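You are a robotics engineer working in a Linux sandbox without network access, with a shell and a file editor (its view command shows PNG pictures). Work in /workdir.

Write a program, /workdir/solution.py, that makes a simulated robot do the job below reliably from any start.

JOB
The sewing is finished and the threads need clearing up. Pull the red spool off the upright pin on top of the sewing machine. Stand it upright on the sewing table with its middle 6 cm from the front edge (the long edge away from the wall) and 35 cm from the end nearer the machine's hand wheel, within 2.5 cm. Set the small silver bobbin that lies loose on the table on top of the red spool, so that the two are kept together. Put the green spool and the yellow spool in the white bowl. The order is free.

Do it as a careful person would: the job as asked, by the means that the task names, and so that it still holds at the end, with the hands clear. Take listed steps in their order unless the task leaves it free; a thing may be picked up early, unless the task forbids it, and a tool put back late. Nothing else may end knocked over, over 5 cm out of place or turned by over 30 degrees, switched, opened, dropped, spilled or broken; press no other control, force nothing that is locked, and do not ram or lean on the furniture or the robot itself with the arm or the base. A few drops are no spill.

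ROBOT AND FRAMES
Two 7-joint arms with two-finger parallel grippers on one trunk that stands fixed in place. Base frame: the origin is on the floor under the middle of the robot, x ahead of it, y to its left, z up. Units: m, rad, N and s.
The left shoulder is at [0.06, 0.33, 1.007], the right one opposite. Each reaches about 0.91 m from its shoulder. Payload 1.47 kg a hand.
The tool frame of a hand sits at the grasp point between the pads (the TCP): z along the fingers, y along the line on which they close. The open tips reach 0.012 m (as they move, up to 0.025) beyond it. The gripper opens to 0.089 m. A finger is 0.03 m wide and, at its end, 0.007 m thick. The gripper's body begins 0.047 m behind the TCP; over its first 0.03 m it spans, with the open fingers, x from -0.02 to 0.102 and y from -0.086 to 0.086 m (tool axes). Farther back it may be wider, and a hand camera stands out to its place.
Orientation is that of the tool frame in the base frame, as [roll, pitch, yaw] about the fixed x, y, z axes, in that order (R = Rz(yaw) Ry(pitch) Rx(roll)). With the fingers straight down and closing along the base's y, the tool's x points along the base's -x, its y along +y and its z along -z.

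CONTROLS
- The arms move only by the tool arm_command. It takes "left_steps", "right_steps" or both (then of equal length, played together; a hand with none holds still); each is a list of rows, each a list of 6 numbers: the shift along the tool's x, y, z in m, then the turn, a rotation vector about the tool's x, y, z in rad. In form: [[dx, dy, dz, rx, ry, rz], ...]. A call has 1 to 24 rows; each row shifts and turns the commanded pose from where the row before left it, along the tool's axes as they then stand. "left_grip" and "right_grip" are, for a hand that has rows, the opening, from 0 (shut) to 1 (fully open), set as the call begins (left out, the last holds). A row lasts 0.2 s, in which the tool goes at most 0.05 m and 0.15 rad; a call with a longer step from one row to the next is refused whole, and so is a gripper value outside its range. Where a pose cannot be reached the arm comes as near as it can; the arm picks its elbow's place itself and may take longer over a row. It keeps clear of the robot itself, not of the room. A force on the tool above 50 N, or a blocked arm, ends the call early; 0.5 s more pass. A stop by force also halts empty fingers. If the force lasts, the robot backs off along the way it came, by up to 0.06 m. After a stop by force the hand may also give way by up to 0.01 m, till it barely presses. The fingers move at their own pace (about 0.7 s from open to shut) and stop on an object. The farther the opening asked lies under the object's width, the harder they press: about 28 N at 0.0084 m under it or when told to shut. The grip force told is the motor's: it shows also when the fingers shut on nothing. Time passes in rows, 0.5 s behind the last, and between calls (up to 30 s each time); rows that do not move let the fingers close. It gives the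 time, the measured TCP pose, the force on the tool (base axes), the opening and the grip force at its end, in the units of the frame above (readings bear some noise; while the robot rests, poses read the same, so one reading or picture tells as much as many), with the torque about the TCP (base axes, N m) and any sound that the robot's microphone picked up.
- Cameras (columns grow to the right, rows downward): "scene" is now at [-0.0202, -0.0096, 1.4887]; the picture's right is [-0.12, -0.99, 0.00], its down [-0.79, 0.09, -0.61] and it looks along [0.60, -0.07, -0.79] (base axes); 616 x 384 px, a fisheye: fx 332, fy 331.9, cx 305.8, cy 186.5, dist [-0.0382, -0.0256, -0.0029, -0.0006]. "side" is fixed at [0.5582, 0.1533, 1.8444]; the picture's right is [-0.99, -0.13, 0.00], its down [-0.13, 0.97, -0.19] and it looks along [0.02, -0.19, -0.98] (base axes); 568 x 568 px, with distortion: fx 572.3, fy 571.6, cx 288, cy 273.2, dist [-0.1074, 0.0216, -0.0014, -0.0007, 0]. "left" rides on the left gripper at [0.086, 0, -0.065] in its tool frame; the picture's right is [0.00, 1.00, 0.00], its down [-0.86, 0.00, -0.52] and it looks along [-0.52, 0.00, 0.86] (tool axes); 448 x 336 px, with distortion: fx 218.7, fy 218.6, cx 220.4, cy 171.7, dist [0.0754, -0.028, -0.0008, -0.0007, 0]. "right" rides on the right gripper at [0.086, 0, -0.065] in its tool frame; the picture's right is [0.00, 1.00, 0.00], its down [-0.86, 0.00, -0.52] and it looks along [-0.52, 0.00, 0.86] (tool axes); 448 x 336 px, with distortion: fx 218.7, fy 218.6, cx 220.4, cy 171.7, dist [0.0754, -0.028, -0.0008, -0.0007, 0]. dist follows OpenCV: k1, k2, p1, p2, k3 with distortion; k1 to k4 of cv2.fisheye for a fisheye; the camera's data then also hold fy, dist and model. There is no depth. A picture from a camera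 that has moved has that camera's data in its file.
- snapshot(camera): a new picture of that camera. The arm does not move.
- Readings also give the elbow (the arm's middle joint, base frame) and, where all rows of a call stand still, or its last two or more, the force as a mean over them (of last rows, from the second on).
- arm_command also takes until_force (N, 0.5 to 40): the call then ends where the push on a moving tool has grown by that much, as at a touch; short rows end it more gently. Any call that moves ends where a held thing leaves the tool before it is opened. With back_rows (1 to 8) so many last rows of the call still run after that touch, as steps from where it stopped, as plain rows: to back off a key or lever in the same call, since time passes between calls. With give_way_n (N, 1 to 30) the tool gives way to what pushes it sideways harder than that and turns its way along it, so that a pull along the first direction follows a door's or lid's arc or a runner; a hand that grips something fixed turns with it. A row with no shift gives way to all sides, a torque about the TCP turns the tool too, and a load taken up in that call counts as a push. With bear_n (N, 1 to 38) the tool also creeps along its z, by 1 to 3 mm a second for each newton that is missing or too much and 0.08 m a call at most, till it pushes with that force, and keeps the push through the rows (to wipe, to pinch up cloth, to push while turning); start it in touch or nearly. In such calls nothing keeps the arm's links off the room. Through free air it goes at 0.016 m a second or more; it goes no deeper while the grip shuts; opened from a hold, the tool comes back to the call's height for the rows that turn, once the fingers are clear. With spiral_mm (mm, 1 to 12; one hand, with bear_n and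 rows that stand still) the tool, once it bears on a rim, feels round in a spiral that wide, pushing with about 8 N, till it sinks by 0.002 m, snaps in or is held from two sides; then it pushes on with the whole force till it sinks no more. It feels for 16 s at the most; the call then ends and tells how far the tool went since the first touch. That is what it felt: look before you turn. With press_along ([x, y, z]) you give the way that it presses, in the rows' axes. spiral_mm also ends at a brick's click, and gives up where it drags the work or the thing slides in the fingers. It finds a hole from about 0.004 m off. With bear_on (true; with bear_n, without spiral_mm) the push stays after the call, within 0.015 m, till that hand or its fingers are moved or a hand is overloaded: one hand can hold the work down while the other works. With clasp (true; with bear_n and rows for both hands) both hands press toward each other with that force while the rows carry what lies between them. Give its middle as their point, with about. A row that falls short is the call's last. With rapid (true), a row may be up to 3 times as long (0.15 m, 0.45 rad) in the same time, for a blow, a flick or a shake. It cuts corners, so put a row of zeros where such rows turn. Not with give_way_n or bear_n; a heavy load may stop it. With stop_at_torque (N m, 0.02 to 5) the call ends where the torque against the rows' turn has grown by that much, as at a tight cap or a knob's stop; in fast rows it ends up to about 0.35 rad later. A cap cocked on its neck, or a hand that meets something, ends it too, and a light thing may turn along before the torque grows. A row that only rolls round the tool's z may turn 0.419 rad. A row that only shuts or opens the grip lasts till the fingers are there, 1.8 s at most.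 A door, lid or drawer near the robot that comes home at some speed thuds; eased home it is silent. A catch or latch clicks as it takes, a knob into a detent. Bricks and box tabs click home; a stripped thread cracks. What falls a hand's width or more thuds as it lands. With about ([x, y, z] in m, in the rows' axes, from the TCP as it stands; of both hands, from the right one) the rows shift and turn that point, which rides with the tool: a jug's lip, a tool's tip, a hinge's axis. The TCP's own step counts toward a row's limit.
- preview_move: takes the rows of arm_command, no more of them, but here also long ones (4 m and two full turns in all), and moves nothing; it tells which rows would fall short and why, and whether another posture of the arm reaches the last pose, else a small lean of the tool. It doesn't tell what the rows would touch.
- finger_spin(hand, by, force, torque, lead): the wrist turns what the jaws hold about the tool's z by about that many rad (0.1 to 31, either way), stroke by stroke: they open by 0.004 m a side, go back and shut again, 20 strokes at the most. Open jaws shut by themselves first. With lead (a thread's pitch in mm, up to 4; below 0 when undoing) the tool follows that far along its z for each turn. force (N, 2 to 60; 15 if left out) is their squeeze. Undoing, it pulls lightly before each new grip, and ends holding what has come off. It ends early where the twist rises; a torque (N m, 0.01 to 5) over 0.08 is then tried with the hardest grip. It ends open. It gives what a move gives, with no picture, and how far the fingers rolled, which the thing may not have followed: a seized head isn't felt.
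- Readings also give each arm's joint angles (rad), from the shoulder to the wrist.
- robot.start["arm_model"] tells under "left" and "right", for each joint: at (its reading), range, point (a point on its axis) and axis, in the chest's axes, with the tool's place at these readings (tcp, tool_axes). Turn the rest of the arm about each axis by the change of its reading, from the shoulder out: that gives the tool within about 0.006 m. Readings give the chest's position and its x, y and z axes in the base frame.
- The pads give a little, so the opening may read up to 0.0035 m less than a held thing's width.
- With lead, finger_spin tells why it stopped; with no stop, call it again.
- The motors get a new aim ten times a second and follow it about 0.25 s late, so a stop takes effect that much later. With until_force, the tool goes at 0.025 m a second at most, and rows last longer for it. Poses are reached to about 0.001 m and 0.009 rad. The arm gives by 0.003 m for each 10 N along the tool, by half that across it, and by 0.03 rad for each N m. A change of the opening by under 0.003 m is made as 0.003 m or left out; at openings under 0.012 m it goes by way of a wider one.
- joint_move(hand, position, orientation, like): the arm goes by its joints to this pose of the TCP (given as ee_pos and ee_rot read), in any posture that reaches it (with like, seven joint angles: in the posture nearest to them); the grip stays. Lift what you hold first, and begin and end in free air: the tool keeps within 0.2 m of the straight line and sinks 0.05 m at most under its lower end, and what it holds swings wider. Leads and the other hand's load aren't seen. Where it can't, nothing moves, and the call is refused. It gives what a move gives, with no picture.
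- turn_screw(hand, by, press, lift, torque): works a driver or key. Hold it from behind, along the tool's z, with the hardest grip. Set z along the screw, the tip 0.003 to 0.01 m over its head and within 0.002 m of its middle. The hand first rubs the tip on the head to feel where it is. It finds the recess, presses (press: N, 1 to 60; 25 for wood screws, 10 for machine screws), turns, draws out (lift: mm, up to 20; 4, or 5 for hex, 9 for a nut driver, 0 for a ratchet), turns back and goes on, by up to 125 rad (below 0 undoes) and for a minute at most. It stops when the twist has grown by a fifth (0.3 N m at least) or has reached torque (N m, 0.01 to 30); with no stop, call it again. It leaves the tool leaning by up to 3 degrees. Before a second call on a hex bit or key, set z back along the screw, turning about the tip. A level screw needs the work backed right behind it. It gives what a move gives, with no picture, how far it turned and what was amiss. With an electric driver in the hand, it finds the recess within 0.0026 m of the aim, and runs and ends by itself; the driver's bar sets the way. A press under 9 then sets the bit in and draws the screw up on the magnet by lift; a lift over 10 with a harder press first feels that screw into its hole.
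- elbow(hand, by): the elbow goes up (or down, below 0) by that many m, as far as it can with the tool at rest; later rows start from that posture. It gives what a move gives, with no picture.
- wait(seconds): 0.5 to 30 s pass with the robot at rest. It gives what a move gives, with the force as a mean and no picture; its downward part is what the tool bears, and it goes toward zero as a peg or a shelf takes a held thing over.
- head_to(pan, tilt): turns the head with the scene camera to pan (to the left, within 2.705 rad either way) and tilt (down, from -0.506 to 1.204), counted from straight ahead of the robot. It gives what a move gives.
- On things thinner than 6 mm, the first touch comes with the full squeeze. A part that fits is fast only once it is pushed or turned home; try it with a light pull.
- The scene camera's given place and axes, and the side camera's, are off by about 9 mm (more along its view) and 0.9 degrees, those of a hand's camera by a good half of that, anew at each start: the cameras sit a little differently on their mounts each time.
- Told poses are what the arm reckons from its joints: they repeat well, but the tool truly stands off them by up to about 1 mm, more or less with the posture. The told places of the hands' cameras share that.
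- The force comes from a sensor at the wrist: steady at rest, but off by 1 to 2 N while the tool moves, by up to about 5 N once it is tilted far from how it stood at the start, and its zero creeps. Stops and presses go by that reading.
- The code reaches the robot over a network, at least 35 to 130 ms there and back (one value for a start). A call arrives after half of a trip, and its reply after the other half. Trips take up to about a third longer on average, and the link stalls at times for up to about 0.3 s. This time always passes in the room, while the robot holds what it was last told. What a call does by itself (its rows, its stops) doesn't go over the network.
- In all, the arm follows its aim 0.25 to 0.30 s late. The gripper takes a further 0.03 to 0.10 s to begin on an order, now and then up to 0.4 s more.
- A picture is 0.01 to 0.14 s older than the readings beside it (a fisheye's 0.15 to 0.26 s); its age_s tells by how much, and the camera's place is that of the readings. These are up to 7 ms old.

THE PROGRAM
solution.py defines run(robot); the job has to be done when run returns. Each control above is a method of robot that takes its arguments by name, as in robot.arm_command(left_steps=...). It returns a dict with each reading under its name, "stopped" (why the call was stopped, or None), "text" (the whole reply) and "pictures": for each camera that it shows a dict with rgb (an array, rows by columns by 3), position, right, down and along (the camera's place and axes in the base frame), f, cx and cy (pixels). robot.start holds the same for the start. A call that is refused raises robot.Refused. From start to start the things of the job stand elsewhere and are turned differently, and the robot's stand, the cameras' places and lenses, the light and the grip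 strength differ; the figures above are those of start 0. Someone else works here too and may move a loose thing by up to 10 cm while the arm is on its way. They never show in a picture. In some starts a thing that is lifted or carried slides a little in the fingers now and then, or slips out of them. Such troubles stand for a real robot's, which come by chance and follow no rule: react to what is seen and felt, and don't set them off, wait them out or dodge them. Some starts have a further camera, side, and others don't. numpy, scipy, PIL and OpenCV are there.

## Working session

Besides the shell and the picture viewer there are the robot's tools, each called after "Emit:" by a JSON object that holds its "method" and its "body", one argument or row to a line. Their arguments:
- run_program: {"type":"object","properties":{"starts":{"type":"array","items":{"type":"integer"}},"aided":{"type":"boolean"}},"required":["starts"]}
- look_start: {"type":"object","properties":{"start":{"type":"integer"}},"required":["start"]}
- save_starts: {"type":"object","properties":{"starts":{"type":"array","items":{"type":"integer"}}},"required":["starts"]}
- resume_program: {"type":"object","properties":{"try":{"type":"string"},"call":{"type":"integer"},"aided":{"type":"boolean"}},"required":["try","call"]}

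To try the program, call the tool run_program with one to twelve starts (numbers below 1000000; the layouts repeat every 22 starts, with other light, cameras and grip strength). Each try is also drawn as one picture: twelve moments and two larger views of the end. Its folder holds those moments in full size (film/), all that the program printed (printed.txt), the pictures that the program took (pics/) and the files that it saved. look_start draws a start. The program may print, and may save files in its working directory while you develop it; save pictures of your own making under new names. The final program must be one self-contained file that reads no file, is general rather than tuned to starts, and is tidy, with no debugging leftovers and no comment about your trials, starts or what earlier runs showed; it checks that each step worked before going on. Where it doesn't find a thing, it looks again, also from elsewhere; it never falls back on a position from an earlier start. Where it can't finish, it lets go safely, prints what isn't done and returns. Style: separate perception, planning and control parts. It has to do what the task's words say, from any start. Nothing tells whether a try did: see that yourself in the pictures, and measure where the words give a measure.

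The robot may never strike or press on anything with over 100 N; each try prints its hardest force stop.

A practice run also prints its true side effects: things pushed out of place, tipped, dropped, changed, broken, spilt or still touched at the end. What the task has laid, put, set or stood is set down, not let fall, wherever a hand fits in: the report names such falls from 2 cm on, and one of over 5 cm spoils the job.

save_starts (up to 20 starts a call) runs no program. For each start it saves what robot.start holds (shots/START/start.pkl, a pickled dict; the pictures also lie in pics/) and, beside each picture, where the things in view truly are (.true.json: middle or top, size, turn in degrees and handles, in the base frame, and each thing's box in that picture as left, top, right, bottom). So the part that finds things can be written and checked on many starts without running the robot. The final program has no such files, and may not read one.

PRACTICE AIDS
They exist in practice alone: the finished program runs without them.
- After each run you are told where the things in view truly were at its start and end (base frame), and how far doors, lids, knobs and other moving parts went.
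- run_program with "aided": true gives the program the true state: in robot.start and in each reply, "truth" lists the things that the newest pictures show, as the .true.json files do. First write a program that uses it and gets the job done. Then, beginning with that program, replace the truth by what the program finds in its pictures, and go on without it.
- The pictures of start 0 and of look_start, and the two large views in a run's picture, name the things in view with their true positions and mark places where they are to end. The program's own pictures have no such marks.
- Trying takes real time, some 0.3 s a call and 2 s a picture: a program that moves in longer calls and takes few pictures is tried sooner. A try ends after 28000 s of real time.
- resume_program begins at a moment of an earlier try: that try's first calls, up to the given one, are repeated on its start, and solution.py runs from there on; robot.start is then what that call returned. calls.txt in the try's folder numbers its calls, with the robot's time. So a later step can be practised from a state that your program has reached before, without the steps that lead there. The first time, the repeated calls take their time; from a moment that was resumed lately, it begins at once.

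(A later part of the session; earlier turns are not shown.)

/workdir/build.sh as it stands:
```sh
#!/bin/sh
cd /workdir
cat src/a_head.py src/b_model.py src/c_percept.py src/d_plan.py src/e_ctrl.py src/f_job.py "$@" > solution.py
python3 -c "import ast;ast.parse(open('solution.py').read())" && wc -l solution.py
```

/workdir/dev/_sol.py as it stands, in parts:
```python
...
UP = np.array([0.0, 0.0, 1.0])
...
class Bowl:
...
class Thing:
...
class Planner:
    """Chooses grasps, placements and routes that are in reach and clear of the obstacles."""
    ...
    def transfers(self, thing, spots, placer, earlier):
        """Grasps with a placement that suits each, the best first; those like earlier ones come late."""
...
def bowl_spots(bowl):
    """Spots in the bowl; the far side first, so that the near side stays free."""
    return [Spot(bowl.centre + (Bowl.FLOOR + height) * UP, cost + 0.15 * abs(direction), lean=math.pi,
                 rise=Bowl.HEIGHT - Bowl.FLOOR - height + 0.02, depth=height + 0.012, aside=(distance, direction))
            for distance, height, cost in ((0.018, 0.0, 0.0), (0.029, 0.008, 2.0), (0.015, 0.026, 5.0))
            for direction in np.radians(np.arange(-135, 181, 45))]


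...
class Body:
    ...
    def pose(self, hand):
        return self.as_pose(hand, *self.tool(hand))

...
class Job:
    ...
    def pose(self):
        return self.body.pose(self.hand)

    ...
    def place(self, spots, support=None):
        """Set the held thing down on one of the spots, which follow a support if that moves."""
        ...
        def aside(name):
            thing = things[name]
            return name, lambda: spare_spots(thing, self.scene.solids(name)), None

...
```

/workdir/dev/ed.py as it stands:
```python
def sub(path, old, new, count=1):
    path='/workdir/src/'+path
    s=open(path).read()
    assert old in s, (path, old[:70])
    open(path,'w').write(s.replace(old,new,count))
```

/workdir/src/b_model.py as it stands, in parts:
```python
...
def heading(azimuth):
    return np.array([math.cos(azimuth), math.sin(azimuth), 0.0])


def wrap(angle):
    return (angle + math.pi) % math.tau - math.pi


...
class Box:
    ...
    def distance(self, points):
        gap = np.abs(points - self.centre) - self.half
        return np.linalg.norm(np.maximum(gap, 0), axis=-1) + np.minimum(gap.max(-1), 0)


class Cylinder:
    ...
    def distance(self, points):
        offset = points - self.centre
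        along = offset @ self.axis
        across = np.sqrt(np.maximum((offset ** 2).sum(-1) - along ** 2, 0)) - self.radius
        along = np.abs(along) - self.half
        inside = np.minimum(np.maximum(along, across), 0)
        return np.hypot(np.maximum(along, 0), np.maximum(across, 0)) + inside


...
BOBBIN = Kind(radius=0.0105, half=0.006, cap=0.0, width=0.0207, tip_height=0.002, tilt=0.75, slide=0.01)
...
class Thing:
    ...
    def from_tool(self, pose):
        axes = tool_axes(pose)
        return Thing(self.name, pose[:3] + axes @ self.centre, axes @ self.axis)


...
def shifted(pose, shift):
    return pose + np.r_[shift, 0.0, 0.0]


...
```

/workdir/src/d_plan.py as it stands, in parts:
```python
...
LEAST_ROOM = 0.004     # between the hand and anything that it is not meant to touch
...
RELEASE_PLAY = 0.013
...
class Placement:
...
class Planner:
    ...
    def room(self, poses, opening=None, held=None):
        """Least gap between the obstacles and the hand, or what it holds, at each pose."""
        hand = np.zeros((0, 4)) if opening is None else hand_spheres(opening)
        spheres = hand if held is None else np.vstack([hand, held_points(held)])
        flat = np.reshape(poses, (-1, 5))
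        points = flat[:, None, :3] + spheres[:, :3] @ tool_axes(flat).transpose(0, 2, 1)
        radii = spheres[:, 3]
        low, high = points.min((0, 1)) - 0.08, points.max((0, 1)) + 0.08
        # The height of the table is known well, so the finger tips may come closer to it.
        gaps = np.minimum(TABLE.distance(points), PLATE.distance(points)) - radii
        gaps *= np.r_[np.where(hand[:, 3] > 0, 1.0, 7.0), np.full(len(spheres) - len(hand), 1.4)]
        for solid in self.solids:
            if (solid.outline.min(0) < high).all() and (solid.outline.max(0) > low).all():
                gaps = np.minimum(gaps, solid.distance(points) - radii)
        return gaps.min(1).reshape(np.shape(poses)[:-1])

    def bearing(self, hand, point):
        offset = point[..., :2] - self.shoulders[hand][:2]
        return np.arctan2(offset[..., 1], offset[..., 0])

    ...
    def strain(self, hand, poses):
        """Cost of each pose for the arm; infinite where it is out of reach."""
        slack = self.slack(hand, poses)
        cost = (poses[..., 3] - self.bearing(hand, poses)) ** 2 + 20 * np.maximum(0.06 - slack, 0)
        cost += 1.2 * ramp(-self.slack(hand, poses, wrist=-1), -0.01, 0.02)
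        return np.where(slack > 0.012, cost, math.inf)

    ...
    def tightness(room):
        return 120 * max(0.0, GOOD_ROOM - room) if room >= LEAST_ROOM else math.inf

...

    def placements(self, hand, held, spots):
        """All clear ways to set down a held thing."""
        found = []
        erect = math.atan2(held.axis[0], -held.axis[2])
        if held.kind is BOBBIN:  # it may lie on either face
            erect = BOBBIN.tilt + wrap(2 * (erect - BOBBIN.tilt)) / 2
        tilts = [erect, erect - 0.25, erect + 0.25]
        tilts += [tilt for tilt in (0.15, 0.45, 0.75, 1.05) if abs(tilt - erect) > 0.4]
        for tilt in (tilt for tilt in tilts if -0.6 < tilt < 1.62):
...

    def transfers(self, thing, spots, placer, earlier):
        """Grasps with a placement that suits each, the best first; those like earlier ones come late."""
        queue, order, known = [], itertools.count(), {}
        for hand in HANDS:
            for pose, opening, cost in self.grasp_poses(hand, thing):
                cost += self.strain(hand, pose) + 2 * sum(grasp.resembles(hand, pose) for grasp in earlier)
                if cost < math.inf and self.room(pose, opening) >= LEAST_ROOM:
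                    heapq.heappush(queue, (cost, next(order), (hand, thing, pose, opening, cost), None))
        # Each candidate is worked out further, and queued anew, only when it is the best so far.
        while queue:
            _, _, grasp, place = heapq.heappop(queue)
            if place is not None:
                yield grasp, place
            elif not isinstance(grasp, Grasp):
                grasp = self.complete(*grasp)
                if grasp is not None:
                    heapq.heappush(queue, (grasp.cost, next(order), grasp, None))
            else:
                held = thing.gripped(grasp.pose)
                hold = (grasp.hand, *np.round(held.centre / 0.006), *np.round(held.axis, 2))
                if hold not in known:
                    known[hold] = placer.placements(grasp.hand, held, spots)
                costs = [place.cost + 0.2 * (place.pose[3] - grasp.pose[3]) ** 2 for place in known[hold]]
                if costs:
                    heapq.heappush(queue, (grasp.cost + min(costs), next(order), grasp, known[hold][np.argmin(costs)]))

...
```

View /workdir/dev/cov_green.png

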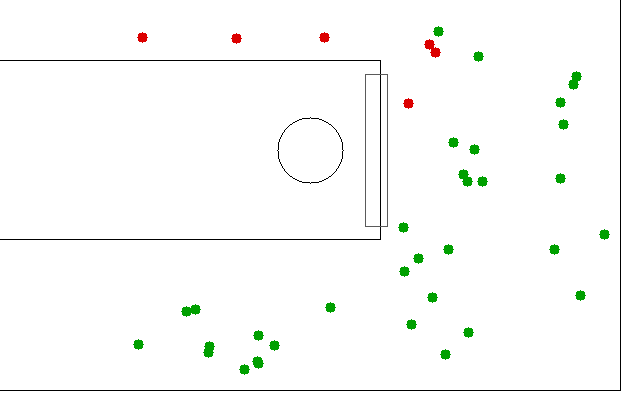

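```bash
cd /workdir/dev; cat > prof.py <<'E'
from rl import *
import time,cProfile,pstats
sh={h:np.array([0.06-0.765,s*0.33-0.06,0.247]) for h,s in(('right',-1),('left',1))}
for by in (0.1,0.18,0.26):
  for bx in(-0.17,-0.145):
    bowl=Bowl((bx,by)); th=Thing('green',np.array([-0.1,-0.25,0.0235]))
    P=Planner(sh,[bowl]); t=time.time()
    pr=cProfile.Profile(); pr.enable()
    r=next(P.transfers(th,bowl_spots(bowl),P,[]),None)
    pr.disable()
    print(bx,by,round(time.time()-t,1),r and (r[0].hand,np.degrees(r[0].pose[3:]).round(),round(r[0].cost,2),r[1].pose[:3].round(3),np.degrees(r[1].pose[3:]).round(),round(r[1].cost,2)))
pstats.Stats(pr).sort_stats('cumtime').print_stats(14)
E
python3 prof.py
```

```text
-0.17 0.1 8.5 ('right', array([13., 48.]), np.float64(0.08), array([-0.162,  0.107,  0.066]), array([42., 48.]), np.float64(0.71))
-0.145 0.1 7.3 ('right', array([13., 48.]), np.float64(0.08), array([-0.137,  0.107,  0.066]), array([41., 48.]), np.float64(0.71))
-0.17 0.18 13.9 ('right', array([23., 56.]), np.float64(0.24), array([-0.164,  0.187,  0.064]), array([47., 56.]), np.float64(1.52))
-0.145 0.18 15.9 ('right', array([23., 48.]), np.float64(0.12), array([-0.138,  0.188,  0.066]), array([46., 48.]), np.float64(1.91))
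-0.17 0.26 14.7 ('left', array([-41.,  48.]), np.float64(1.85), array([-0.159,  0.26 ,  0.066]), array([-1., 48.]), np.float64(0.71))
-0.145 0.26 14.9 ('left', array([-41.,  48.]), np.float64(1.85), array([-0.134,  0.26 ,  0.066]), array([-1., 48.]), np.float64(0.71))
         9984189 function calls (9983456 primitive calls) in 14.883 seconds

   Ordered by: cumulative time
   List reduced from 165 to 14 due to restriction <14>

   ncalls  tottime  percall  cumtime  percall filename:lineno(function)
        2    0.032    0.016   14.888    7.444 /workdir/dev/_sol.py:1132(transfers)
    734/1    0.000    0.000   14.888   14.888 {built-in method builtins.next}
       22    0.321    0.015   13.117    0.596 /workdir/dev/_sol.py:1100(placements)
     1124    0.417    0.000    8.344    0.007 /workdir/dev/_sol.py:1012(room)
   327036    4.054    0.000    4.054    0.000 {method 'reduce' of 'numpy.ufunc' objects}
    28140    0.272    0.000    4.018    0.000 /workdir/dev/_sol.py:1042(strain)
    57736    0.895    0.000    3.587    0.000 /workdir/dev/_sol.py:1032(slack)
     3088    0.822    0.000    3.379    0.001 /workdir/dev/_sol.py:60(distance)
    87614    0.660    0.000    2.716    0.000 /workdir/dev/_sol.py:220(tool_axes)
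     4320    1.498    0.000    2.369    0.001 /workdir/dev/_sol.py:72(distance)
    38944    0.017    0.000    1.953    0.000 {method 'max' of 'numpy.ndarray' objects}
```

```bash
cd /workdir; cp -r src src_v2; python3 - <<'E'
import sys; sys.path.insert(0,'dev')
from ed import sub
s=open('src/d_plan.py').read()
a=s.index('    def placements(self, hand, held, spots):'); b=s.index('    def transfers(')
new='''    def placement_poses(self, hand, held, spots):
        """Ways to put a held thing on the spots, whatever is in the way."""
        erect = math.atan2(held.axis[0], -held.axis[2])
        if held.kind is BOBBIN:  # it may lie on either face
            erect = BOBBIN.tilt + wrap(2 * (erect - BOBBIN.tilt)) / 2
        tilts = [erect, erect - 0.25, erect + 0.25]
        tilts += [tilt for tilt in (0.15, 0.45, 0.75, 1.05) if abs(tilt - erect) > 0.4]
        for tilt in (tilt for tilt in tilts if -0.6 < tilt < 1.62):
            lean = math.pi / 2 if abs(held.axis[1]) > 0.9 else abs(tilt - erect)
            thing = held.from_tool(np.array([0.0, 0.0, 0.0, 0.0, tilt]))
            for spot in (spot for spot in spots if lean <= spot.lean):
                for azimuth in self.bearing(hand, spot.foot) + np.radians(np.arange(-75, 76, 15)):
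                    foot = spot.foot + spot.aside[0] * heading(azimuth + spot.aside[1])
                    end = np.array([*(foot - thing.centre[0] * heading(azimuth) - thing.bottom * UP), azimuth, tilt])
                    above = shifted(end, spot.rise * UP)
                    look = shifted(above, 0.008 * UP - 0.04 * heading(azimuth))
                    yield Placement(end, above, look, spot.depth, spot.cost + 2 * math.sqrt(lean))

    def placements(self, hand, held, spots):
        """All clear ways to set down a held thing."""
        opening = held.width + RELEASE_PLAY
        found = list(self.placement_poses(hand, held, spots))
        if found:
            poses = np.array([(place.pose, place.above) for place in found])
            costs = self.strain(hand, poses).max(1)
            usable = (costs < math.inf) & (self.room(poses[:, 0], opening) >= LEAST_ROOM)
            found = [replace(found[index], cost=found[index].cost + costs[index]) for index in np.flatnonzero(usable)]
        if not found:
            return []
        ends, aboves, looks = (np.array([getattr(place, name) for place in found])
                               for name in ("pose", "above", "look"))
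        way_in = np.stack([shifted(ends, 0.01 * UP), (shifted(ends, 0.01 * UP) + aboves) / 2, aboves, looks])
        way_out = np.stack([shifted(ends, height * UP) for height in (0.0, 0.02, 0.05)] + [aboves, looks])
        rooms = np.minimum(self.room(way_out, opening).min(0), 2.5 * self.room(way_in, held=held).min(0))
        found = [replace(place, cost=place.cost + self.tightness(room)) for place, room in zip(found, rooms)]
        return [place for place in found if place.cost < math.inf]

'''
open('src/d_plan.py','w').write(s[:a]+new+s[b:])
sub('src/b_model.py','''    return pose + np.r_[shift, 0.0, 0.0]''','''    return pose + (*shift, 0.0, 0.0)''')
E
./build.sh; cd dev; python3 prof.py | head -22; cat rl.py | head -20
```

```text
1832 solution.py
-0.17 0.1 4.2 ('right', array([13., 48.]), np.float64(0.08), array([-0.162,  0.107,  0.066]), array([42., 48.]), np.float64(0.71))
-0.145 0.1 3.7 ('right', array([13., 48.]), np.float64(0.08), array([-0.137,  0.107,  0.066]), array([41., 48.]), np.float64(0.71))
-0.17 0.18 7.7 ('right', array([23., 56.]), np.float64(0.24), array([-0.164,  0.187,  0.064]), array([47., 56.]), np.float64(1.52))
-0.145 0.18 10.5 ('right', array([23., 48.]), np.float64(0.12), array([-0.138,  0.188,  0.066]), array([46., 48.]), np.float64(1.91))
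-0.17 0.26 10.9 ('left', array([-41.,  48.]), np.float64(1.85), array([-0.159,  0.26 ,  0.066]), array([-1., 48.]), np.float64(0.71))
-0.145 0.26 10.9 ('left', array([-41.,  48.]), np.float64(1.85), array([-0.134,  0.26 ,  0.066]), array([-1., 48.]), np.float64(0.71))
         3903411 function calls (3902678 primitive calls) in 10.899 seconds

   Ordered by: cumulative time
   List reduced from 173 to 14 due to restriction <14>

   ncalls  tottime  percall  cumtime  percall filename:lineno(function)
        2    0.034    0.017   10.899    5.450 /workdir/dev/_sol.py:1137(transfers)
    734/1    0.000    0.000   10.899   10.899 {built-in method builtins.next}
     1146    0.408    0.000    8.963    0.008 /workdir/dev/_sol.py:1012(room)
       22    0.042    0.002    8.604    0.391 /workdir/dev/_sol.py:1118(placements)
    81893    4.297    0.000    4.297    0.000 {method 'reduce' of 'numpy.ufunc' objects}
     3198    0.760    0.000    3.518    0.001 /workdir/dev/_sol.py:60(distance)
     4455    1.516    0.000    2.521    0.001 /workdir/dev/_sol.py:72(distance)
    11928    0.008    0.000    2.150    0.000 {method 'max' of 'numpy.ndarray' objects}
      208    0.016    0.000    1.447    0.007 /workdir/dev/_sol.py:1077(complete)
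"""replay helper: load new-style logs"""
import pickle,glob,sys,os
src=''.join(open('/workdir/src/'+f).read() for f in('a_head.py','b_model.py','c_percept.py','d_plan.py','e_ctrl.py','f_job.py'))
open('/workdir/dev/_sol.py','w').write(src); sys.path.insert(0,'/workdir/dev')
from _sol import *
from PIL import Image
np.set_printoptions(precision=3,suppress=True,linewidth=200)
class Fake:
    def __init__(s,start): s.start=start; s.Refused=KeyError
    def snapshot(s,camera): return s.o
def snaps(run,final=True):
    L=pickle.load(open(f'/workdir/runs/{run}/log.pkl','rb')); fk=Fake(L[0][3])
    for i,(n,tag,k,o) in enumerate(L):
        if n!='snapshot':
            if 'left_ee_pos' in o: last=o
            continue
        st=o['state']; cal=Calibration(); cs=L[-1][3]['state'] if final else st
        cal.table,cal.mounts=cs['table'],cs['mounts']
        b=Body(fk,cal); b.readings=last; fk.o=o; v=b.view(k['camera'])
        sc=Scene()Traceback (most recent call last):
  File "<stdin>", line 44, in <module>
  File "/workdir/dev/ed.py", line 3, in sub
    s=open(path).read()
      ~~~~^^^^^^
FileNotFoundError: [Errno 2] No such file or directory: '/workdir/src/src/b_model.py'
```

```bash
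cd /workdir; python3 - <<'E'
import sys; sys.path.insert(0,'dev')
from ed import sub
sub('b_model.py','''        gap = np.abs(points - self.centre) - self.half
        return np.linalg.norm(np.maximum(gap, 0), axis=-1) + np.minimum(gap.max(-1), 0)''','''        gaps = [np.abs(points[..., i] - self.centre[i]) - self.half[i] for i in range(3)]
        outside = np.sqrt(sum(np.maximum(gap, 0) ** 2 for gap in gaps))
        return outside + np.minimum(np.maximum.reduce(gaps), 0)''')
sub('b_model.py','''        across = np.sqrt(np.maximum((offset ** 2).sum(-1) - along ** 2, 0)) - self.radius''','''        across = np.sqrt(np.maximum(offset ** 2 @ np.ones(3) - along ** 2, 0)) - self.radius''')
sub('d_plan.py','''        low, high = points.min((0, 1)) - 0.08, points.max((0, 1)) + 0.08
''','''        low, high = points.min(0).min(0) - 0.08, points.max(0).max(0) + 0.08
''')
E
./build.sh; cd dev; python3 prof.py | head -22
```

```text
1833 solution.py
-0.17 0.1 3.3 ('right', array([13., 48.]), np.float64(0.08), array([-0.162,  0.107,  0.066]), array([42., 48.]), np.float64(0.71))
-0.145 0.1 2.7 ('right', array([13., 48.]), np.float64(0.08), array([-0.137,  0.107,  0.066]), array([41., 48.]), np.float64(0.71))
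-0.17 0.18 5.1 ('right', array([23., 56.]), np.float64(0.24), array([-0.164,  0.187,  0.064]), array([47., 56.]), np.float64(1.52))
-0.145 0.18 5.9 ('right', array([23., 48.]), np.float64(0.12), array([-0.138,  0.188,  0.066]), array([46., 48.]), np.float64(1.91))
-0.17 0.26 6.4 ('left', array([-41.,  48.]), np.float64(1.85), array([-0.159,  0.26 ,  0.066]), array([-1., 48.]), np.float64(0.71))
-0.145 0.26 6.6 ('left', array([-41.,  48.]), np.float64(1.85), array([-0.134,  0.26 ,  0.066]), array([-1., 48.]), np.float64(0.71))
         3894297 function calls (3893564 primitive calls) in 6.590 seconds

   Ordered by: cumulative time
   List reduced from 175 to 14 due to restriction <14>

   ncalls  tottime  percall  cumtime  percall filename:lineno(function)
        2    0.034    0.017    6.591    3.295 /workdir/dev/_sol.py:1138(transfers)
    734/1    0.000    0.000    6.591    6.591 {built-in method builtins.next}
     1146    0.385    0.000    4.613    0.004 /workdir/dev/_sol.py:1013(room)
       22    0.039    0.002    4.535    0.206 /workdir/dev/_sol.py:1119(placements)
     4455    1.558    0.000    1.574    0.000 /workdir/dev/_sol.py:73(distance)
    27478    0.330    0.000    1.350    0.000 /workdir/dev/_sol.py:1101(placement_poses)
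      208    0.016    0.000    1.185    0.006 /workdir/dev/_sol.py:1078(complete)
      916    0.107    0.000    0.810    0.001 /workdir/dev/_sol.py:254(hand_spheres)
    57162    0.076    0.000    0.805    0.000 /workdir/dev/_sol.py:231(shifted)
```

```bash
cd /workdir; ./build.sh dev/wrap.py; cat dev/an.py
```

```text
1908 solution.py
import sys,re,glob
for d in sorted(glob.glob('/workdir/runs/'+sys.argv[1]+'*')):
    print('==',d[14:])
    for l in open(d+'/trace.txt'):
        big=any(max(abs(int(a)),abs(int(b)))>int(sys.argv[2] if len(sys.argv)>2 else 4) for a,b in re.findall(r'\((-?\d+),(-?\d+)\)',l)) and 'find_table' not in l
        dn=re.search(r'DOWN (\S+)',l)
        forgot='FORGOT' in l and 'place/look' not in l
        if big or forgot or re.search('STOP|force|preview|NOGRIP|FORCED|RECOV|None|left',l) or (dn and abs(float(dn[1]))>0.003): print(l.rstrip().replace('array','').replace('np.float64','')[:200])
```

Emit:
{"method": "run_program", "body": {
  "starts": [1020,1021,1022,1023,1024,1025,1026,1027,1028,1029,1030],
  "aided": true
}}

```text
start 1020: the program ran to its end; ended at 262 s after 237 calls; force stops 0; side effects: none; picture: runs/017_start1020/film.png
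truly, at the start (base frame, m): thread spool middle [0.815, 0.11, 0.991], turned 0.0 degrees; sewing table middle [0.815, 0.22, 0.378], turned -90.0 degrees; bobbin middle [0.586, -0.187, 0.766], turned 115.0 degrees; thread spool middle [0.789, -0.161, 0.783], turned -37.0 degrees; batter bowl middle [0.631, 0.216, 0.794], turned 176.0 degrees; thread spool middle [0.819, -0.062, 0.783], turned 4.0 degrees
truly, at the end (base frame, m): thread spool middle [0.635, 0.091, 0.783], turned 16.0 degrees; sewing table middle [0.815, 0.22, 0.378], turned -90.0 degrees; bobbin middle [0.633, 0.092, 0.813], turned 136.0 degrees; thread spool middle [0.636, 0.208, 0.793], turned -124.0 degrees; batter bowl middle [0.632, 0.216, 0.794], turned 176.0 degrees; thread spool middle [0.633, 0.235, 0.804], turned 52.0 degrees
truly, parts that move: sewing machine wheel turns from 0 (shut) to 360 (open) degrees: 0 at the start, 0 to 0 on the way, 0 at the end; upper right sewing drawer slides from 0 (shut) to 281 (open) mm: 0 at the start, 0 to 0 on the way, 0 at the end; bottom right notions cabinet drawer slides from 0 (shut) to 125 (open) mm: 0 at the start, 0 to 0 on the way, 0 at the end; third right notions cabinet drawer slides from 0 (shut) to 125 (open) mm: 0 at the start, 0 to 0 on the way, 0 at the end; bottom third notions cabinet drawer slides from 0 (shut) to 125 (open) mm: 0 at the start, 0 to 0 on the way, 0 at the end; lower right sewing drawer slides from 0 (shut) to 281 (open) mm: 0 at the start, 0 to 0 on the way, 0 at the end; presser foot lever slides from 0 (shut) to 20 (open) mm: 0 at the start, 0 to 0 on the way, 0 at the end; needle bar slides from 0 (shut) to 21 (open) mm: 0 at the start, 0 to 0 on the way, 0 at the end
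Starting over: the load slipped out of the right hand.
Done.

start 1021: the program ran to its end; ended at 260 s after 209 calls; force stops 0; side effects: none; picture: runs/017_start1021/film.png
truly, at the start (base frame, m): thread spool middle [0.765, 0.11, 0.991], turned 0.0 degrees; sewing table middle [0.765, 0.22, 0.378], turned -90.0 degrees; bobbin middle [0.626, -0.069, 0.766], turned 60.0 degrees; thread spool middle [0.555, -0.201, 0.783], turned -95.0 degrees; batter bowl middle [0.615, 0.239, 0.794], turned 78.0 degrees; thread spool middle [0.716, -0.124, 0.783], turned 28.0 degrees
truly, at the end (base frame, m): thread spool middle [0.585, 0.091, 0.783], turned 7.0 degrees; sewing table middle [0.765, 0.22, 0.378], turned -90.0 degrees; bobbin middle [0.584, 0.09, 0.813], turned 74.0 degrees; thread spool middle [0.632, 0.233, 0.802], turned -69.0 degrees; batter bowl middle [0.615, 0.239, 0.794], turned 77.0 degrees; thread spool middle [0.596, 0.239, 0.805], turned 43.0 degrees; needle bar middle [0.765, 0.32, 0.826], slid to 0.0 (shut 0.0, open 0.021); cloth patch middle [0.668, 0.578, 0.761], its own corners [[0.587, 0.659, 0.761], [0.588, 0.501, 0.761], [0.745, 0.499, 0.763], [0.744, 0.657, 0.761]], 100% lying open; presser foot lever middle [0.782, 0.328, 0.822], slid to 0.0 (shut 0.0, open 0.02)
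truly, parts that move: presser foot lever slides from 0 (shut) to 20 (open) mm: 0 at the start, 0 to 0 on the way, 0 at the end; sewing machine wheel turns from 0 (shut) to 360 (open) degrees: 0 at the start, 0 to 0 on the way, 0 at the end; upper right sewing drawer slides from 0 (shut) to 281 (open) mm: 0 at the start, 0 to 0 on the way, 0 at the end; bottom right notions cabinet drawer slides from 0 (shut) to 125 (open) mm: 0 at the start, 0 to 0 on the way, 0 at the end; third right notions cabinet drawer slides from 0 (shut) to 125 (open) mm: 0 at the start, 0 to 0 on the way, 0 at the end; bottom third notions cabinet drawer slides from 0 (shut) to 125 (open) mm: 0 at the start, 0 to 0 on the way, 0 at the end; second right notions cabinet drawer slides from 0 (shut) to 125 (open) mm: 0 at the start, 0 to 0 on the way, 0 at the end; lower right sewing drawer slides from 0 (shut) to 281 (open) mm: 0 at the start, 0 to 0 on the way, 0 at the end
Starting over: joint_move was refused: it found no way there; nothing moved.
Done.

start 1022: the program ran to its end; ended at 225 s after 201 calls; force stops 0; side effects: none; picture: runs/017_start1022/film.png
truly, at the start (base frame, m): thread spool middle [0.765, 0.06, 0.991], turned 0.0 degrees; sewing table middle [0.765, 0.17, 0.378], turned -90.0 degrees; bobbin middle [0.632, -0.028, 0.766], turned -80.0 degrees; thread spool middle [0.698, -0.117, 0.783], turned 1.0 degrees; batter bowl middle [0.611, 0.175, 0.794], turned 155.0 degrees; thread spool middle [0.788, -0.269, 0.783], turned -140.0 degrees
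truly, at the end (base frame, m): thread spool middle [0.586, 0.041, 0.783], turned 6.0 degrees; sewing table middle [0.765, 0.17, 0.378], turned -90.0 degrees; bobbin middle [0.585, 0.041, 0.813], turned -73.0 degrees; thread spool middle [0.623, 0.185, 0.802], turned 16.0 degrees; batter bowl middle [0.611, 0.175, 0.794], turned 155.0 degrees; thread spool middle [0.602, 0.167, 0.792], turned -151.0 degrees; cloth patch middle [0.668, 0.528, 0.761], its own corners [[0.587, 0.609, 0.761], [0.588, 0.451, 0.761], [0.745, 0.449, 0.763], [0.744, 0.607, 0.761]], 100% lying open; top do key middle [0.684, 0.715, 0.915], slid to -0.0 (shut 0.0, open 0.007)
truly, parts that move: top do key slides from 0 (shut) to 7 (open) mm: -0 at the start, -0 to -0 on the way, -0 at the end; high si key slides from 0 (shut) to 7 (open) mm: -0 at the start, -0 to -0 on the way, -0 at the end; sewing machine wheel turns from 0 (shut) to 360 (open) degrees: 0 at the start, 0 to 0 on the way, 0 at the end; upper right sewing drawer slides from 0 (shut) to 281 (open) mm: 0 at the start, 0 to 0 on the way, 0 at the end; bottom right notions cabinet drawer slides from 0 (shut) to 125 (open) mm: 0 at the start, 0 to 0 on the way, 0 at the end; third right notions cabinet drawer slides from 0 (shut) to 125 (open) mm: 0 at the start, 0 to 0 on the way, 0 at the end; lower right sewing drawer slides from 0 (shut) to 281 (open) mm: 0 at the start, 0 to 0 on the way, 0 at the end; presser foot lever slides from 0 (shut) to 20 (open) mm: 0 at the start, 0 to 0 on the way, 0 at the end
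Starting over: the load slipped out of the right hand.
Done.

start 1023: the program ran to its end; ended at 283 s after 226 calls; force stops 0; side effects: none; picture: runs/017_start1023/film.png
truly, at the start (base frame, m): thread spool middle [0.765, 0.06, 0.991], turned 0.0 degrees; sewing table middle [0.765, 0.17, 0.378], turned -90.0 degrees; bobbin middle [0.706, -0.255, 0.766], turned 4.0 degrees; thread spool middle [0.618, 0.107, 0.783], turned 21.0 degrees; batter bowl middle [0.595, 0.283, 0.794], turned 16.0 degrees; thread spool middle [0.74, -0.172, 0.783], turned -1.0 degrees
truly, at the end (base frame, m): thread spool middle [0.585, 0.04, 0.783], turned 7.0 degrees; sewing table middle [0.765, 0.17, 0.378], turned -90.0 degrees; bobbin middle [0.585, 0.039, 0.813], turned 31.0 degrees; thread spool middle [0.613, 0.282, 0.802], turned 39.0 degrees; batter bowl middle [0.595, 0.283, 0.794], turned 15.0 degrees; thread spool middle [0.58, 0.285, 0.802], turned 78.0 degrees; cloth patch middle [0.668, 0.528, 0.761], its own corners [[0.587, 0.609, 0.761], [0.588, 0.451, 0.761], [0.745, 0.449, 0.763], [0.744, 0.607, 0.761]], 100% lying open
truly, parts that move: top do key slides from 0 (shut) to 7 (open) mm: -0 at the start, -0 to -0 on the way, -0 at the end; sewing machine wheel turns from 0 (shut) to 360 (open) degrees: 0 at the start, 0 to 0 on the way, 0 at the end; upper right sewing drawer slides from 0 (shut) to 281 (open) mm: 0 at the start, 0 to 0 on the way, 0 at the end; bottom right notions cabinet drawer slides from 0 (shut) to 125 (open) mm: 0 at the start, 0 to 0 on the way, 0 at the end; third right notions cabinet drawer slides from 0 (shut) to 125 (open) mm: 0 at the start, 0 to 0 on the way, 0 at the end; bottom third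 notions cabinet drawer slides from 0 (shut) to 125 (open) mm: 0 at the start, 0 to 0 on the way, 0 at the end; lower right sewing drawer slides from 0 (shut) to 281 (open) mm: 0 at the start, 0 to 0 on the way, 0 at the end; presser foot lever slides from 0 (shut) to 20 (open) mm: 0 at the start, 0 to 0 on the way, 0 at the end
Starting over: the load slipped out of the right hand.
Done.

start 1024: the program ran to its end; ended at 199 s after 180 calls; force stops 0; side effects: none; picture: runs/017_start1024/film.png
truly, at the start (base frame, m): thread spool middle [0.815, 0.01, 0.991], turned 0.0 degrees; sewing table middle [0.815, 0.12, 0.378], turned -90.0 degrees; bobbin middle [0.591, -0.171, 0.766], turned -97.0 degrees; thread spool middle [0.651, -0.164, 0.783], turned 124.0 degrees; batter bowl middle [0.637, 0.154, 0.794], turned -6.0 degrees; thread spool middle [0.648, -0.225, 0.783], turned -45.0 degrees
truly, at the end (base frame, m): thread spool middle [0.635, -0.011, 0.783], turned 5.0 degrees; sewing table middle [0.815, 0.12, 0.378], turned -90.0 degrees; bobbin middle [0.635, -0.012, 0.813], turned -85.0 degrees; thread spool middle [0.624, 0.143, 0.802], turned 149.0 degrees; batter bowl middle [0.637, 0.154, 0.794], turned -6.0 degrees; thread spool middle [0.649, 0.165, 0.803], turned -66.0 degrees; top do key middle [0.734, 0.665, 0.915], slid to -0.0 (shut 0.0, open 0.007); cloth patch middle [0.718, 0.478, 0.761], its own corners [[0.637, 0.559, 0.761], [0.638, 0.401, 0.761], [0.795, 0.399, 0.763], [0.794, 0.557, 0.761]], 100% lying open; high si key middle [0.734, 0.69, 0.915], slid to -0.0 (shut 0.0, open 0.007)
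truly, parts that move: top do key slides from 0 (shut) to 7 (open) mm: -0 at the start, -0 to -0 on the way, -0 at the end; high si key slides from 0 (shut) to 7 (open) mm: -0 at the start, -0 to -0 on the way, -0 at the end; sewing machine wheel turns from 0 (shut) to 360 (open) degrees: 0 at the start, 0 to 0 on the way, 0 at the end; upper right sewing drawer slides from 0 (shut) to 281 (open) mm: 0 at the start, 0 to 0 on the way, 0 at the end; bottom right notions cabinet drawer slides from 0 (shut) to 125 (open) mm: 0 at the start, 0 to 0 on the way, 0 at the end; third right notions cabinet drawer slides from 0 (shut) to 125 (open) mm: 0 at the start, 0 to 0 on the way, 0 at the end; bottom third notions cabinet drawer slides from 0 (shut) to 125 (open) mm: 0 at the start, 0 to 0 on the way, 0 at the end; lower right sewing drawer slides from 0 (shut) to 281 (open) mm: 0 at the start, 0 to 0 on the way, 0 at the end
Done.

start 1025: the program ran to its end; ended at 175 s after 164 calls; force stops 0; side effects: none; picture: runs/017_start1025/film.png
truly, at the start (base frame, m): thread spool middle [0.815, 0.06, 0.991], turned 0.0 degrees; sewing table middle [0.815, 0.17, 0.378], turned -90.0 degrees; bobbin middle [0.607, -0.105, 0.766], turned 6.0 degrees; thread spool middle [0.687, -0.066, 0.783], turned 16.0 degrees; batter bowl middle [0.653, 0.157, 0.794], turned -22.0 degrees; thread spool middle [0.739, -0.215, 0.783], turned 142.0 degrees
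truly, at the end (base frame, m): thread spool middle [0.635, 0.042, 0.783], turned 5.0 degrees; sewing table middle [0.815, 0.17, 0.378], turned -90.0 degrees; bobbin middle [0.635, 0.042, 0.813], turned 17.0 degrees; thread spool middle [0.667, 0.168, 0.802], turned 32.0 degrees; batter bowl middle [0.653, 0.157, 0.794], turned -22.0 degrees; thread spool middle [0.64, 0.145, 0.802], turned 172.0 degrees
truly, parts that move: sewing machine wheel turns from 0 (shut) to 360 (open) degrees: 0 at the start, 0 to 0 on the way, 0 at the end; upper right sewing drawer slides from 0 (shut) to 281 (open) mm: 0 at the start, 0 to 0 on the way, 0 at the end; bottom right notions cabinet drawer slides from 0 (shut) to 125 (open) mm: 0 at the start, 0 to 0 on the way, 0 at the end; third right notions cabinet drawer slides from 0 (shut) to 125 (open) mm: 0 at the start, 0 to 0 on the way, 0 at the end; lower right sewing drawer slides from 0 (shut) to 281 (open) mm: 0 at the start, 0 to 0 on the way, 0 at the end; presser foot lever slides from 0 (shut) to 20 (open) mm: 0 at the start, 0 to 0 on the way, 0 at the end; bottom third notions cabinet drawer slides from 0 (shut) to 125 (open) mm: 0 at the start, 0 to 0 on the way, 0 at the end; needle bar slides from 0 (shut) to 21 (open) mm: 0 at the start, 0 to 0 on the way, 0 at the end
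Done.

start 1026: the program ran to its end; ended at 205 s after 183 calls; force stops 0; side effects: none; picture: runs/017_start1026/film.png
truly, at the start (base frame, m): thread spool middle [0.815, 0.06, 0.991], turned 0.0 degrees; sewing table middle [0.815, 0.17, 0.378], turned -90.0 degrees; bobbin middle [0.772, -0.286, 0.766], turned -47.0 degrees; thread spool middle [0.617, -0.082, 0.783], turned -23.0 degrees; batter bowl middle [0.672, 0.143, 0.794], turned 83.0 degrees; thread spool middle [0.7, -0.233, 0.783], turned 73.0 degrees
truly, at the end (base frame, m): thread spool middle [0.635, 0.04, 0.783], turned 22.0 degrees; sewing table middle [0.815, 0.17, 0.378], turned -90.0 degrees; bobbin middle [0.633, 0.042, 0.813], turned -11.0 degrees; thread spool middle [0.687, 0.153, 0.802], turned -12.0 degrees; batter bowl middle [0.672, 0.143, 0.794], turned 83.0 degrees; thread spool middle [0.658, 0.132, 0.802], turned 101.0 degrees
truly, parts that move: sewing machine wheel turns from 0 (shut) to 360 (open) degrees: 0 at the start, 0 to 0 on the way, 0 at the end; upper right sewing drawer slides from 0 (shut) to 281 (open) mm: 0 at the start, 0 to 0 on the way, 0 at the end; bottom right notions cabinet drawer slides from 0 (shut) to 125 (open) mm: 0 at the start, 0 to 0 on the way, 0 at the end; third right notions cabinet drawer slides from 0 (shut) to 125 (open) mm: 0 at the start, 0 to 0 on the way, 0 at the end; bottom third notions cabinet drawer slides from 0 (shut) to 125 (open) mm: 0 at the start, 0 to 0 on the way, 0 at the end; lower right sewing drawer slides from 0 (shut) to 281 (open) mm: 0 at the start, 0 to 0 on the way, 0 at the end; presser foot lever slides from 0 (shut) to 20 (open) mm: 0 at the start, 0 to 0 on the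 way, 0 at the end; needle bar slides from 0 (shut) to 21 (open) mm: 0 at the start, 0 to 0 on the way, 0 at the end
Done.

start 1027: the program ran to its end; ended at 212 s after 185 calls; force stops 0; side effects: none; picture: runs/017_start1027/film.png
truly, at the start (base frame, m): thread spool middle [0.765, 0.06, 0.991], turned 0.0 degrees; sewing table middle [0.765, 0.17, 0.378], turned -90.0 degrees; bobbin middle [0.658, -0.192, 0.766], turned 19.0 degrees; thread spool middle [0.59, -0.206, 0.783], turned -109.0 degrees; batter bowl middle [0.594, 0.151, 0.794], turned -17.0 degrees; thread spool middle [0.566, -0.297, 0.783], turned 79.0 degrees
truly, at the end (base frame, m): thread spool middle [0.586, 0.041, 0.783], turned 37.0 degrees; sewing table middle [0.765, 0.17, 0.378], turned -90.0 degrees; bobbin middle [0.586, 0.041, 0.813], turned 46.0 degrees; thread spool middle [0.582, 0.14, 0.802], turned -76.0 degrees; batter bowl middle [0.594, 0.151, 0.794], turned -17.0 degrees; thread spool middle [0.607, 0.161, 0.803], turned 108.0 degrees; cloth patch middle [0.668, 0.528, 0.761], its own corners [[0.587, 0.609, 0.761], [0.588, 0.451, 0.761], [0.745, 0.449, 0.763], [0.744, 0.607, 0.761]], 100% lying open; top do key middle [0.684, 0.715, 0.915], slid to -0.0 (shut 0.0, open 0.007)
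truly, parts that move: top do key slides from 0 (shut) to 7 (open) mm: -0 at the start, -0 to -0 on the way, -0 at the end; high si key slides from 0 (shut) to 7 (open) mm: -0 at the start, -0 to -0 on the way, -0 at the end; sewing machine wheel turns from 0 (shut) to 360 (open) degrees: 0 at the start, 0 to 0 on the way, 0 at the end; upper right sewing drawer slides from 0 (shut) to 281 (open) mm: 0 at the start, 0 to 0 on the way, 0 at the end; bottom right notions cabinet drawer slides from 0 (shut) to 125 (open) mm: 0 at the start, 0 to 0 on the way, 0 at the end; third right notions cabinet drawer slides from 0 (shut) to 125 (open) mm: 0 at the start, 0 to 0 on the way, 0 at the end; lower right sewing drawer slides from 0 (shut) to 281 (open) mm: 0 at the start, 0 to 0 on the way, 0 at the end; presser foot lever slides from 0 (shut) to 20 (open) mm: 0 at the start, 0 to 0 on the way, 0 at the end
Done.

start 1028: the program ran to its end; ended at 277 s after 241 calls; force stops 0; side effects: none; picture: runs/017_start1028/film.png
truly, at the start (base frame, m): thread spool middle [0.765, 0.01, 0.991], turned 0.0 degrees; sewing table middle [0.765, 0.12, 0.378], turned -90.0 degrees; bobbin middle [0.629, -0.035, 0.766], turned -168.0 degrees; thread spool middle [0.745, -0.141, 0.783], turned -82.0 degrees; batter bowl middle [0.618, 0.289, 0.794], turned 77.0 degrees; thread spool middle [0.792, -0.332, 0.783], turned 162.0 degrees
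truly, at the end (base frame, m): thread spool middle [0.586, -0.009, 0.783], turned 6.0 degrees; sewing table middle [0.765, 0.12, 0.378], turned -90.0 degrees; bobbin middle [0.587, -0.008, 0.813], turned -167.0 degrees; thread spool middle [0.634, 0.286, 0.802], turned -92.0 degrees; batter bowl middle [0.617, 0.288, 0.794], turned 77.0 degrees; thread spool middle [0.599, 0.284, 0.806], turned -170.0 degrees; cloth patch middle [0.668, 0.478, 0.761], its own corners [[0.587, 0.559, 0.761], [0.588, 0.401, 0.761], [0.745, 0.399, 0.763], [0.744, 0.557, 0.761]], 100% lying open
truly, parts that move: top do key slides from 0 (shut) to 7 (open) mm: -0 at the start, -0 to -0 on the way, -0 at the end; high si key slides from 0 (shut) to 7 (open) mm: -0 at the start, -0 to -0 on the way, -0 at the end; high la key slides from 0 (shut) to 7 (open) mm: -0 at the start, -0 to -0 on the way, -0 at the end; sewing machine wheel turns from 0 (shut) to 360 (open) degrees: 0 at the start, 0 to 0 on the way, 0 at the end; upper right sewing drawer slides from 0 (shut) to 281 (open) mm: 0 at the start, 0 to 0 on the way, 0 at the end; bottom right notions cabinet drawer slides from 0 (shut) to 125 (open) mm: 0 at the start, 0 to 0 on the way, 0 at the end; third right notions cabinet drawer slides from 0 (shut) to 125 (open) mm: 0 at the start, 0 to 0 on the way, 0 at the end; bottom third notions cabinet drawer slides from 0 (shut) to 125 (open) mm: 0 at the start, 0 to 0 on the way, 0 at the end
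Starting over: the right arm cannot reach that far.
Done.

start 1029: the program ran to its end; ended at 219 s after 194 calls; force stops 0; side effects: none; picture: runs/017_start1029/film.png
truly, at the start (base frame, m): thread spool middle [0.815, 0.06, 0.991], turned 0.0 degrees; sewing table middle [0.815, 0.17, 0.378], turned -90.0 degrees; bobbin middle [0.588, -0.177, 0.766], turned 177.0 degrees; thread spool middle [0.607, -0.228, 0.783], turned 95.0 degrees; batter bowl middle [0.633, 0.163, 0.794], turned -88.0 degrees; thread spool middle [0.783, -0.114, 0.783], turned 174.0 degrees
truly, at the end (base frame, m): thread spool middle [0.636, 0.04, 0.783], turned 7.0 degrees; sewing table middle [0.815, 0.17, 0.378], turned -90.0 degrees; bobbin middle [0.636, 0.041, 0.813], turned -166.0 degrees; thread spool middle [0.646, 0.176, 0.802], turned 136.0 degrees; batter bowl middle [0.633, 0.163, 0.794], turned -88.0 degrees; thread spool middle [0.619, 0.152, 0.805], turned -159.0 degrees
truly, parts that move: sewing machine wheel turns from 0 (shut) to 360 (open) degrees: 0 at the start, 0 to 0 on the way, 0 at the end; upper right sewing drawer slides from 0 (shut) to 281 (open) mm: 0 at the start, 0 to 0 on the way, 0 at the end; bottom right notions cabinet drawer slides from 0 (shut) to 125 (open) mm: 0 at the start, 0 to 0 on the way, 0 at the end; third right notions cabinet drawer slides from 0 (shut) to 125 (open) mm: 0 at the start, 0 to 0 on the way, 0 at the end; bottom third notions cabinet drawer slides from 0 (shut) to 125 (open) mm: 0 at the start, 0 to 0 on the way, 0 at the end; lower right sewing drawer slides from 0 (shut) to 281 (open) mm: 0 at the start, 0 to 0 on the way, 0 at the end; presser foot lever slides from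 0 (shut) to 20 (open) mm: 0 at the start, 0 to 0 on the way, 0 at the end; needle bar slides from 0 (shut) to 21 (open) mm: 0 at the start, 0 to 0 on the way, 0 at the end
Done.

start 1030: the program ran to its end; ended at 194 s after 183 calls; force stops 0; side effects: none; picture: runs/017_start1030/film.png
truly, at the start (base frame, m): thread spool middle [0.815, 0.06, 0.991], turned 0.0 degrees; sewing table middle [0.815, 0.17, 0.378], turned -90.0 degrees; bobbin middle [0.708, -0.28, 0.766], turned 170.0 degrees; thread spool middle [0.8, -0.119, 0.783], turned -102.0 degrees; batter bowl middle [0.664, 0.223, 0.794], turned -174.0 degrees; thread spool middle [0.823, -0.266, 0.783], turned -60.0 degrees
truly, at the end (base frame, m): thread spool middle [0.635, 0.04, 0.783], turned 6.0 degrees; sewing table middle [0.815, 0.17, 0.378], turned -90.0 degrees; bobbin middle [0.635, 0.041, 0.813], turned -164.0 degrees; thread spool middle [0.678, 0.236, 0.802], turned -75.0 degrees; batter bowl middle [0.664, 0.223, 0.794], turned -174.0 degrees; thread spool middle [0.651, 0.212, 0.802], turned -22.0 degrees
truly, parts that move: sewing machine wheel turns from 0 (shut) to 360 (open) degrees: 0 at the start, 0 to 0 on the way, 0 at the end; upper right sewing drawer slides from 0 (shut) to 281 (open) mm: 0 at the start, 0 to 0 on the way, 0 at the end; bottom right notions cabinet drawer slides from 0 (shut) to 125 (open) mm: 0 at the start, 0 to 0 on the way, 0 at the end; third right notions cabinet drawer slides from 0 (shut) to 125 (open) mm: 0 at the start, 0 to 0 on the way, 0 at the end; bottom third notions cabinet drawer slides from 0 (shut) to 125 (open) mm: 0 at the start, 0 to 0 on the way, 0 at the end; lower right sewing drawer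 slides from 0 (shut) to 281 (open) mm: 0 at the start, 0 to 0 on the way, 0 at the end; presser foot lever slides from 0 (shut) to 20 (open) mm: 0 at the start, 0 to 0 on the way, 0 at the end; needle bar slides from 0 (shut) to 21 (open) mm: 0 at the start, 0 to 0 on the way, 0 at the end
Done.
```

```bash
cd /workdir; python3 dev/an.py 017 | grep -v "^ *[0-9.]* left " | cut -c1-190 | head -120
```

```text
== 017_start1020
  50.3    STOP place/go/follow stopped in row 8 (right hand): the held thing left the tool; the commanded pose is now the measured one
  57.8 RECOVERED
  94.1 GRASP green ('left', ([-0.151, -0.149,  0.03 ]), ([-18.,  48.]), (1.77)) cpu 14.9
 122.9 DOWN 0.0051
 166.9 right place/release/check_on/look gre(0,-5) yel[-0.185  0.129  0.033][ 1.    -0.025  0.   ](3,-5) cpu 0.2
 173.1 scene overview bow(1,0) gre(0,-5) yel(3,-5) red(-2,-2) cpu 0.3
 178.4 GRASP red ('left', ([-0.009,  0.002,  0.249]), ([-6., 72.]), (3.01)) cpu 0.5
 190.8    force pick [-6.9, -1.0, 2.9]
 207.4 DOWN 0.005
 214.9 scene overview bow(1,0) gre(0,0) yel(3,-5) red(1,0) cpu 0.3
 237.2 right place/look bow(1,0) gre(1,-1) yel[-0.174  0.132  0.033][-0.829  0.559  0.   ](-7,-8) red(0,-1) bobbin:FORGOT cpu 0.3
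 240.0 right place/check_on/look bow(1,0) gre(1,-1) yel[-0.178  0.133  0.033][-0.957  0.289  0.   ](-4,-9) cpu 0.3
 246.2 right place/release/check_on/look bow(0,0) gre(1,-1) yel(-3,-7) bob[-0.181 -0.018  0.053](-1,-1) cpu 0.3
 250.6 scene overview bow(0,0) gre(1,-1) yel(-3,-7) red(0,-1) cpu 0.3
 254.5 right inspect/search/look bow(0,0) gre(1,-1) yel(-3,-7) red(3,0) bob(2,1) cpu 0.4
 260.0 scene inspect/overview bow(0,0) gre(1,-1) yel(-3,-7) red(3,0) cpu 0.3
== 017_start1021
  35.8 RECOVERED
  68.9 GRASP green ('left', ([-0.217, -0.307,  0.047]), ([-37.,  48.]), (1.12)) cpu 8.7
 117.9 GRASP yellow ('left', ([-0.058, -0.231,  0.045]), ([-25.,  56.]), (1.24)) cpu 5.5
 208.1 right place/release/check_on/look bow(2,2) gre(1,1) yel[-0.166  0.14   0.033][-0.559 -0.829  0.   ](-3,-11) red[-0.18  -0.02   0.024](0,1) cpu 0.4
 214.9 scene overview bow(2,2) gre(1,1) yel(-3,-11) red(0,1) cpu 0.2
 232.6 right place/look bow(2,2) gre(1,1) yel[-0.173  0.128  0.033][0.538 0.843 0.   ](5,1) red(1,1) bobbin:FORGOT cpu 0.3
== 017_start1022
  64.0 DOWN 0.0215
  89.1    STOP place/go/follow stopped in row 10 (right hand): the held thing left the tool; the commanded pose is now the measured one
  93.1 right recover/look yel[-0.078 -0.204  0.014][ 0.24  -0.971  0.   ](1,-5) bob(0,-1) cpu 0.2
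  97.4 scene recover/overview bow(1,0) gre(0,-1) yel(1,-5) red(-4,-3) cpu 0.2
  97.4 RECOVERED
 146.3 scene overview bow(1,0) gre(1,0) yel(5,3) red(-4,-3) cpu 0.2
 170.0 right place/look bow(1,0) gre(1,0) yel(5,3) red:FORGOT bob(1,-1) cpu 0.3
== 017_start1023
  70.0 GRASP green ('left', ([-0.154,  0.05 ,  0.047]), ([-22.,  48.]), (1.08)) cpu 8.9
 130.6    STOP place/go/follow stopped in row 7 (right hand): the held thing left the tool; the commanded pose is now the measured one
 138.5 RECOVERED
 163.7 GRASP yellow ('left', ([-0.17 , -0.102,  0.027]), ([-46.,  64.]), (3.51)) cpu 20.2
 192.5 DOWN 0.0087
 200.7 scene overview bow(0,0) gre(1,0) yel[-0.178  0.229  0.042](-8,-4) red(-2,-1) cpu 0.2
== 017_start1024
== 017_start1025
== 017_start1026
  42.1 right pick/check_on/look gre[-0.188 -0.161  0.024](14,-23) yel(1,-1) cpu 0.3
== 017_start1027
 190.4 right inspect/search/look bow(-1,-2) gre(1,0) red[-0.183 -0.021  0.024](5,2) bob(3,1) cpu 0.4
 196.6 scene inspect/overview bow(-1,-2) gre(1,0) red(5,2) cpu 0.2
== 017_start1028
  54.0    preview place/go/follow right hand would fall short: row 2, 3 (row 2: the arm is stretched; short by 0.007 m and 0.0 rad; another posture of the arm reaches the last pose)
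  75.1 RECOVERED
 109.2 GRASP green ('left', ([-0.183,  0.149,  0.047]), ([ 2., 48.]), (1.21)) cpu 8.5
 234.2 GRASP bobbin ('left', ([-0.139, -0.044,  0.031]), ([-33.,  32.]), (2.37)) cpu 0.8
== 017_start1029
 127.1 right place/release/check_on/look bow(-2,-3) gre(0,-3) yel[-0.194  0.095  0.042](-3,-5) cpu 0.3
 131.8 scene overview bow(-2,-3) yel(-3,-5) red(-1,-1) cpu 0.2
 152.6 right place/look bow(-2,-3) yel(-3,-5) red:FORGOT cpu 0.3
 162.4 right place/release/check_on/look bow(-2,-3) gre(0,-3) yel(-3,-5) red[-0.179 -0.02   0.024](-1,-3) cpu 0.3
 166.5 scene overview bow(-2,-3) yel(-3,-5) red(-1,-3) cpu 0.2
 183.4 right place/look bow(-2,-3) gre(0,-3) yel(-2,-6) red(-1,-2) bobbin:FORGOT cpu 0.3
 192.8 right place/release/check_on/look bow(-2,-1) gre(0,-2) yel[-0.194  0.096  0.042](-2,-6) bob[-0.179 -0.019  0.053](-1,-2) cpu 0.3
 198.2 scene overview bow(-2,-1) yel(-2,-6) red(-1,-2) cpu 0.2
 202.0 right inspect/search/look bow(-2,-1) yel(-2,-6) red(1,-1) bob(1,-1) cpu 0.4
 206.7 scene inspect/overview bow(-2,-1) yel(-2,-6) red(1,-1) cpu 0.3
 211.9 right inspect/search/look bow(-2,-1) gre(0,-2) yel(-3,-6) cpu 0.3
== 017_start1030
 152.7 right pick/check_on/look bob[-0.122 -0.338  0.006](-11,3) cpu 0.1
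```

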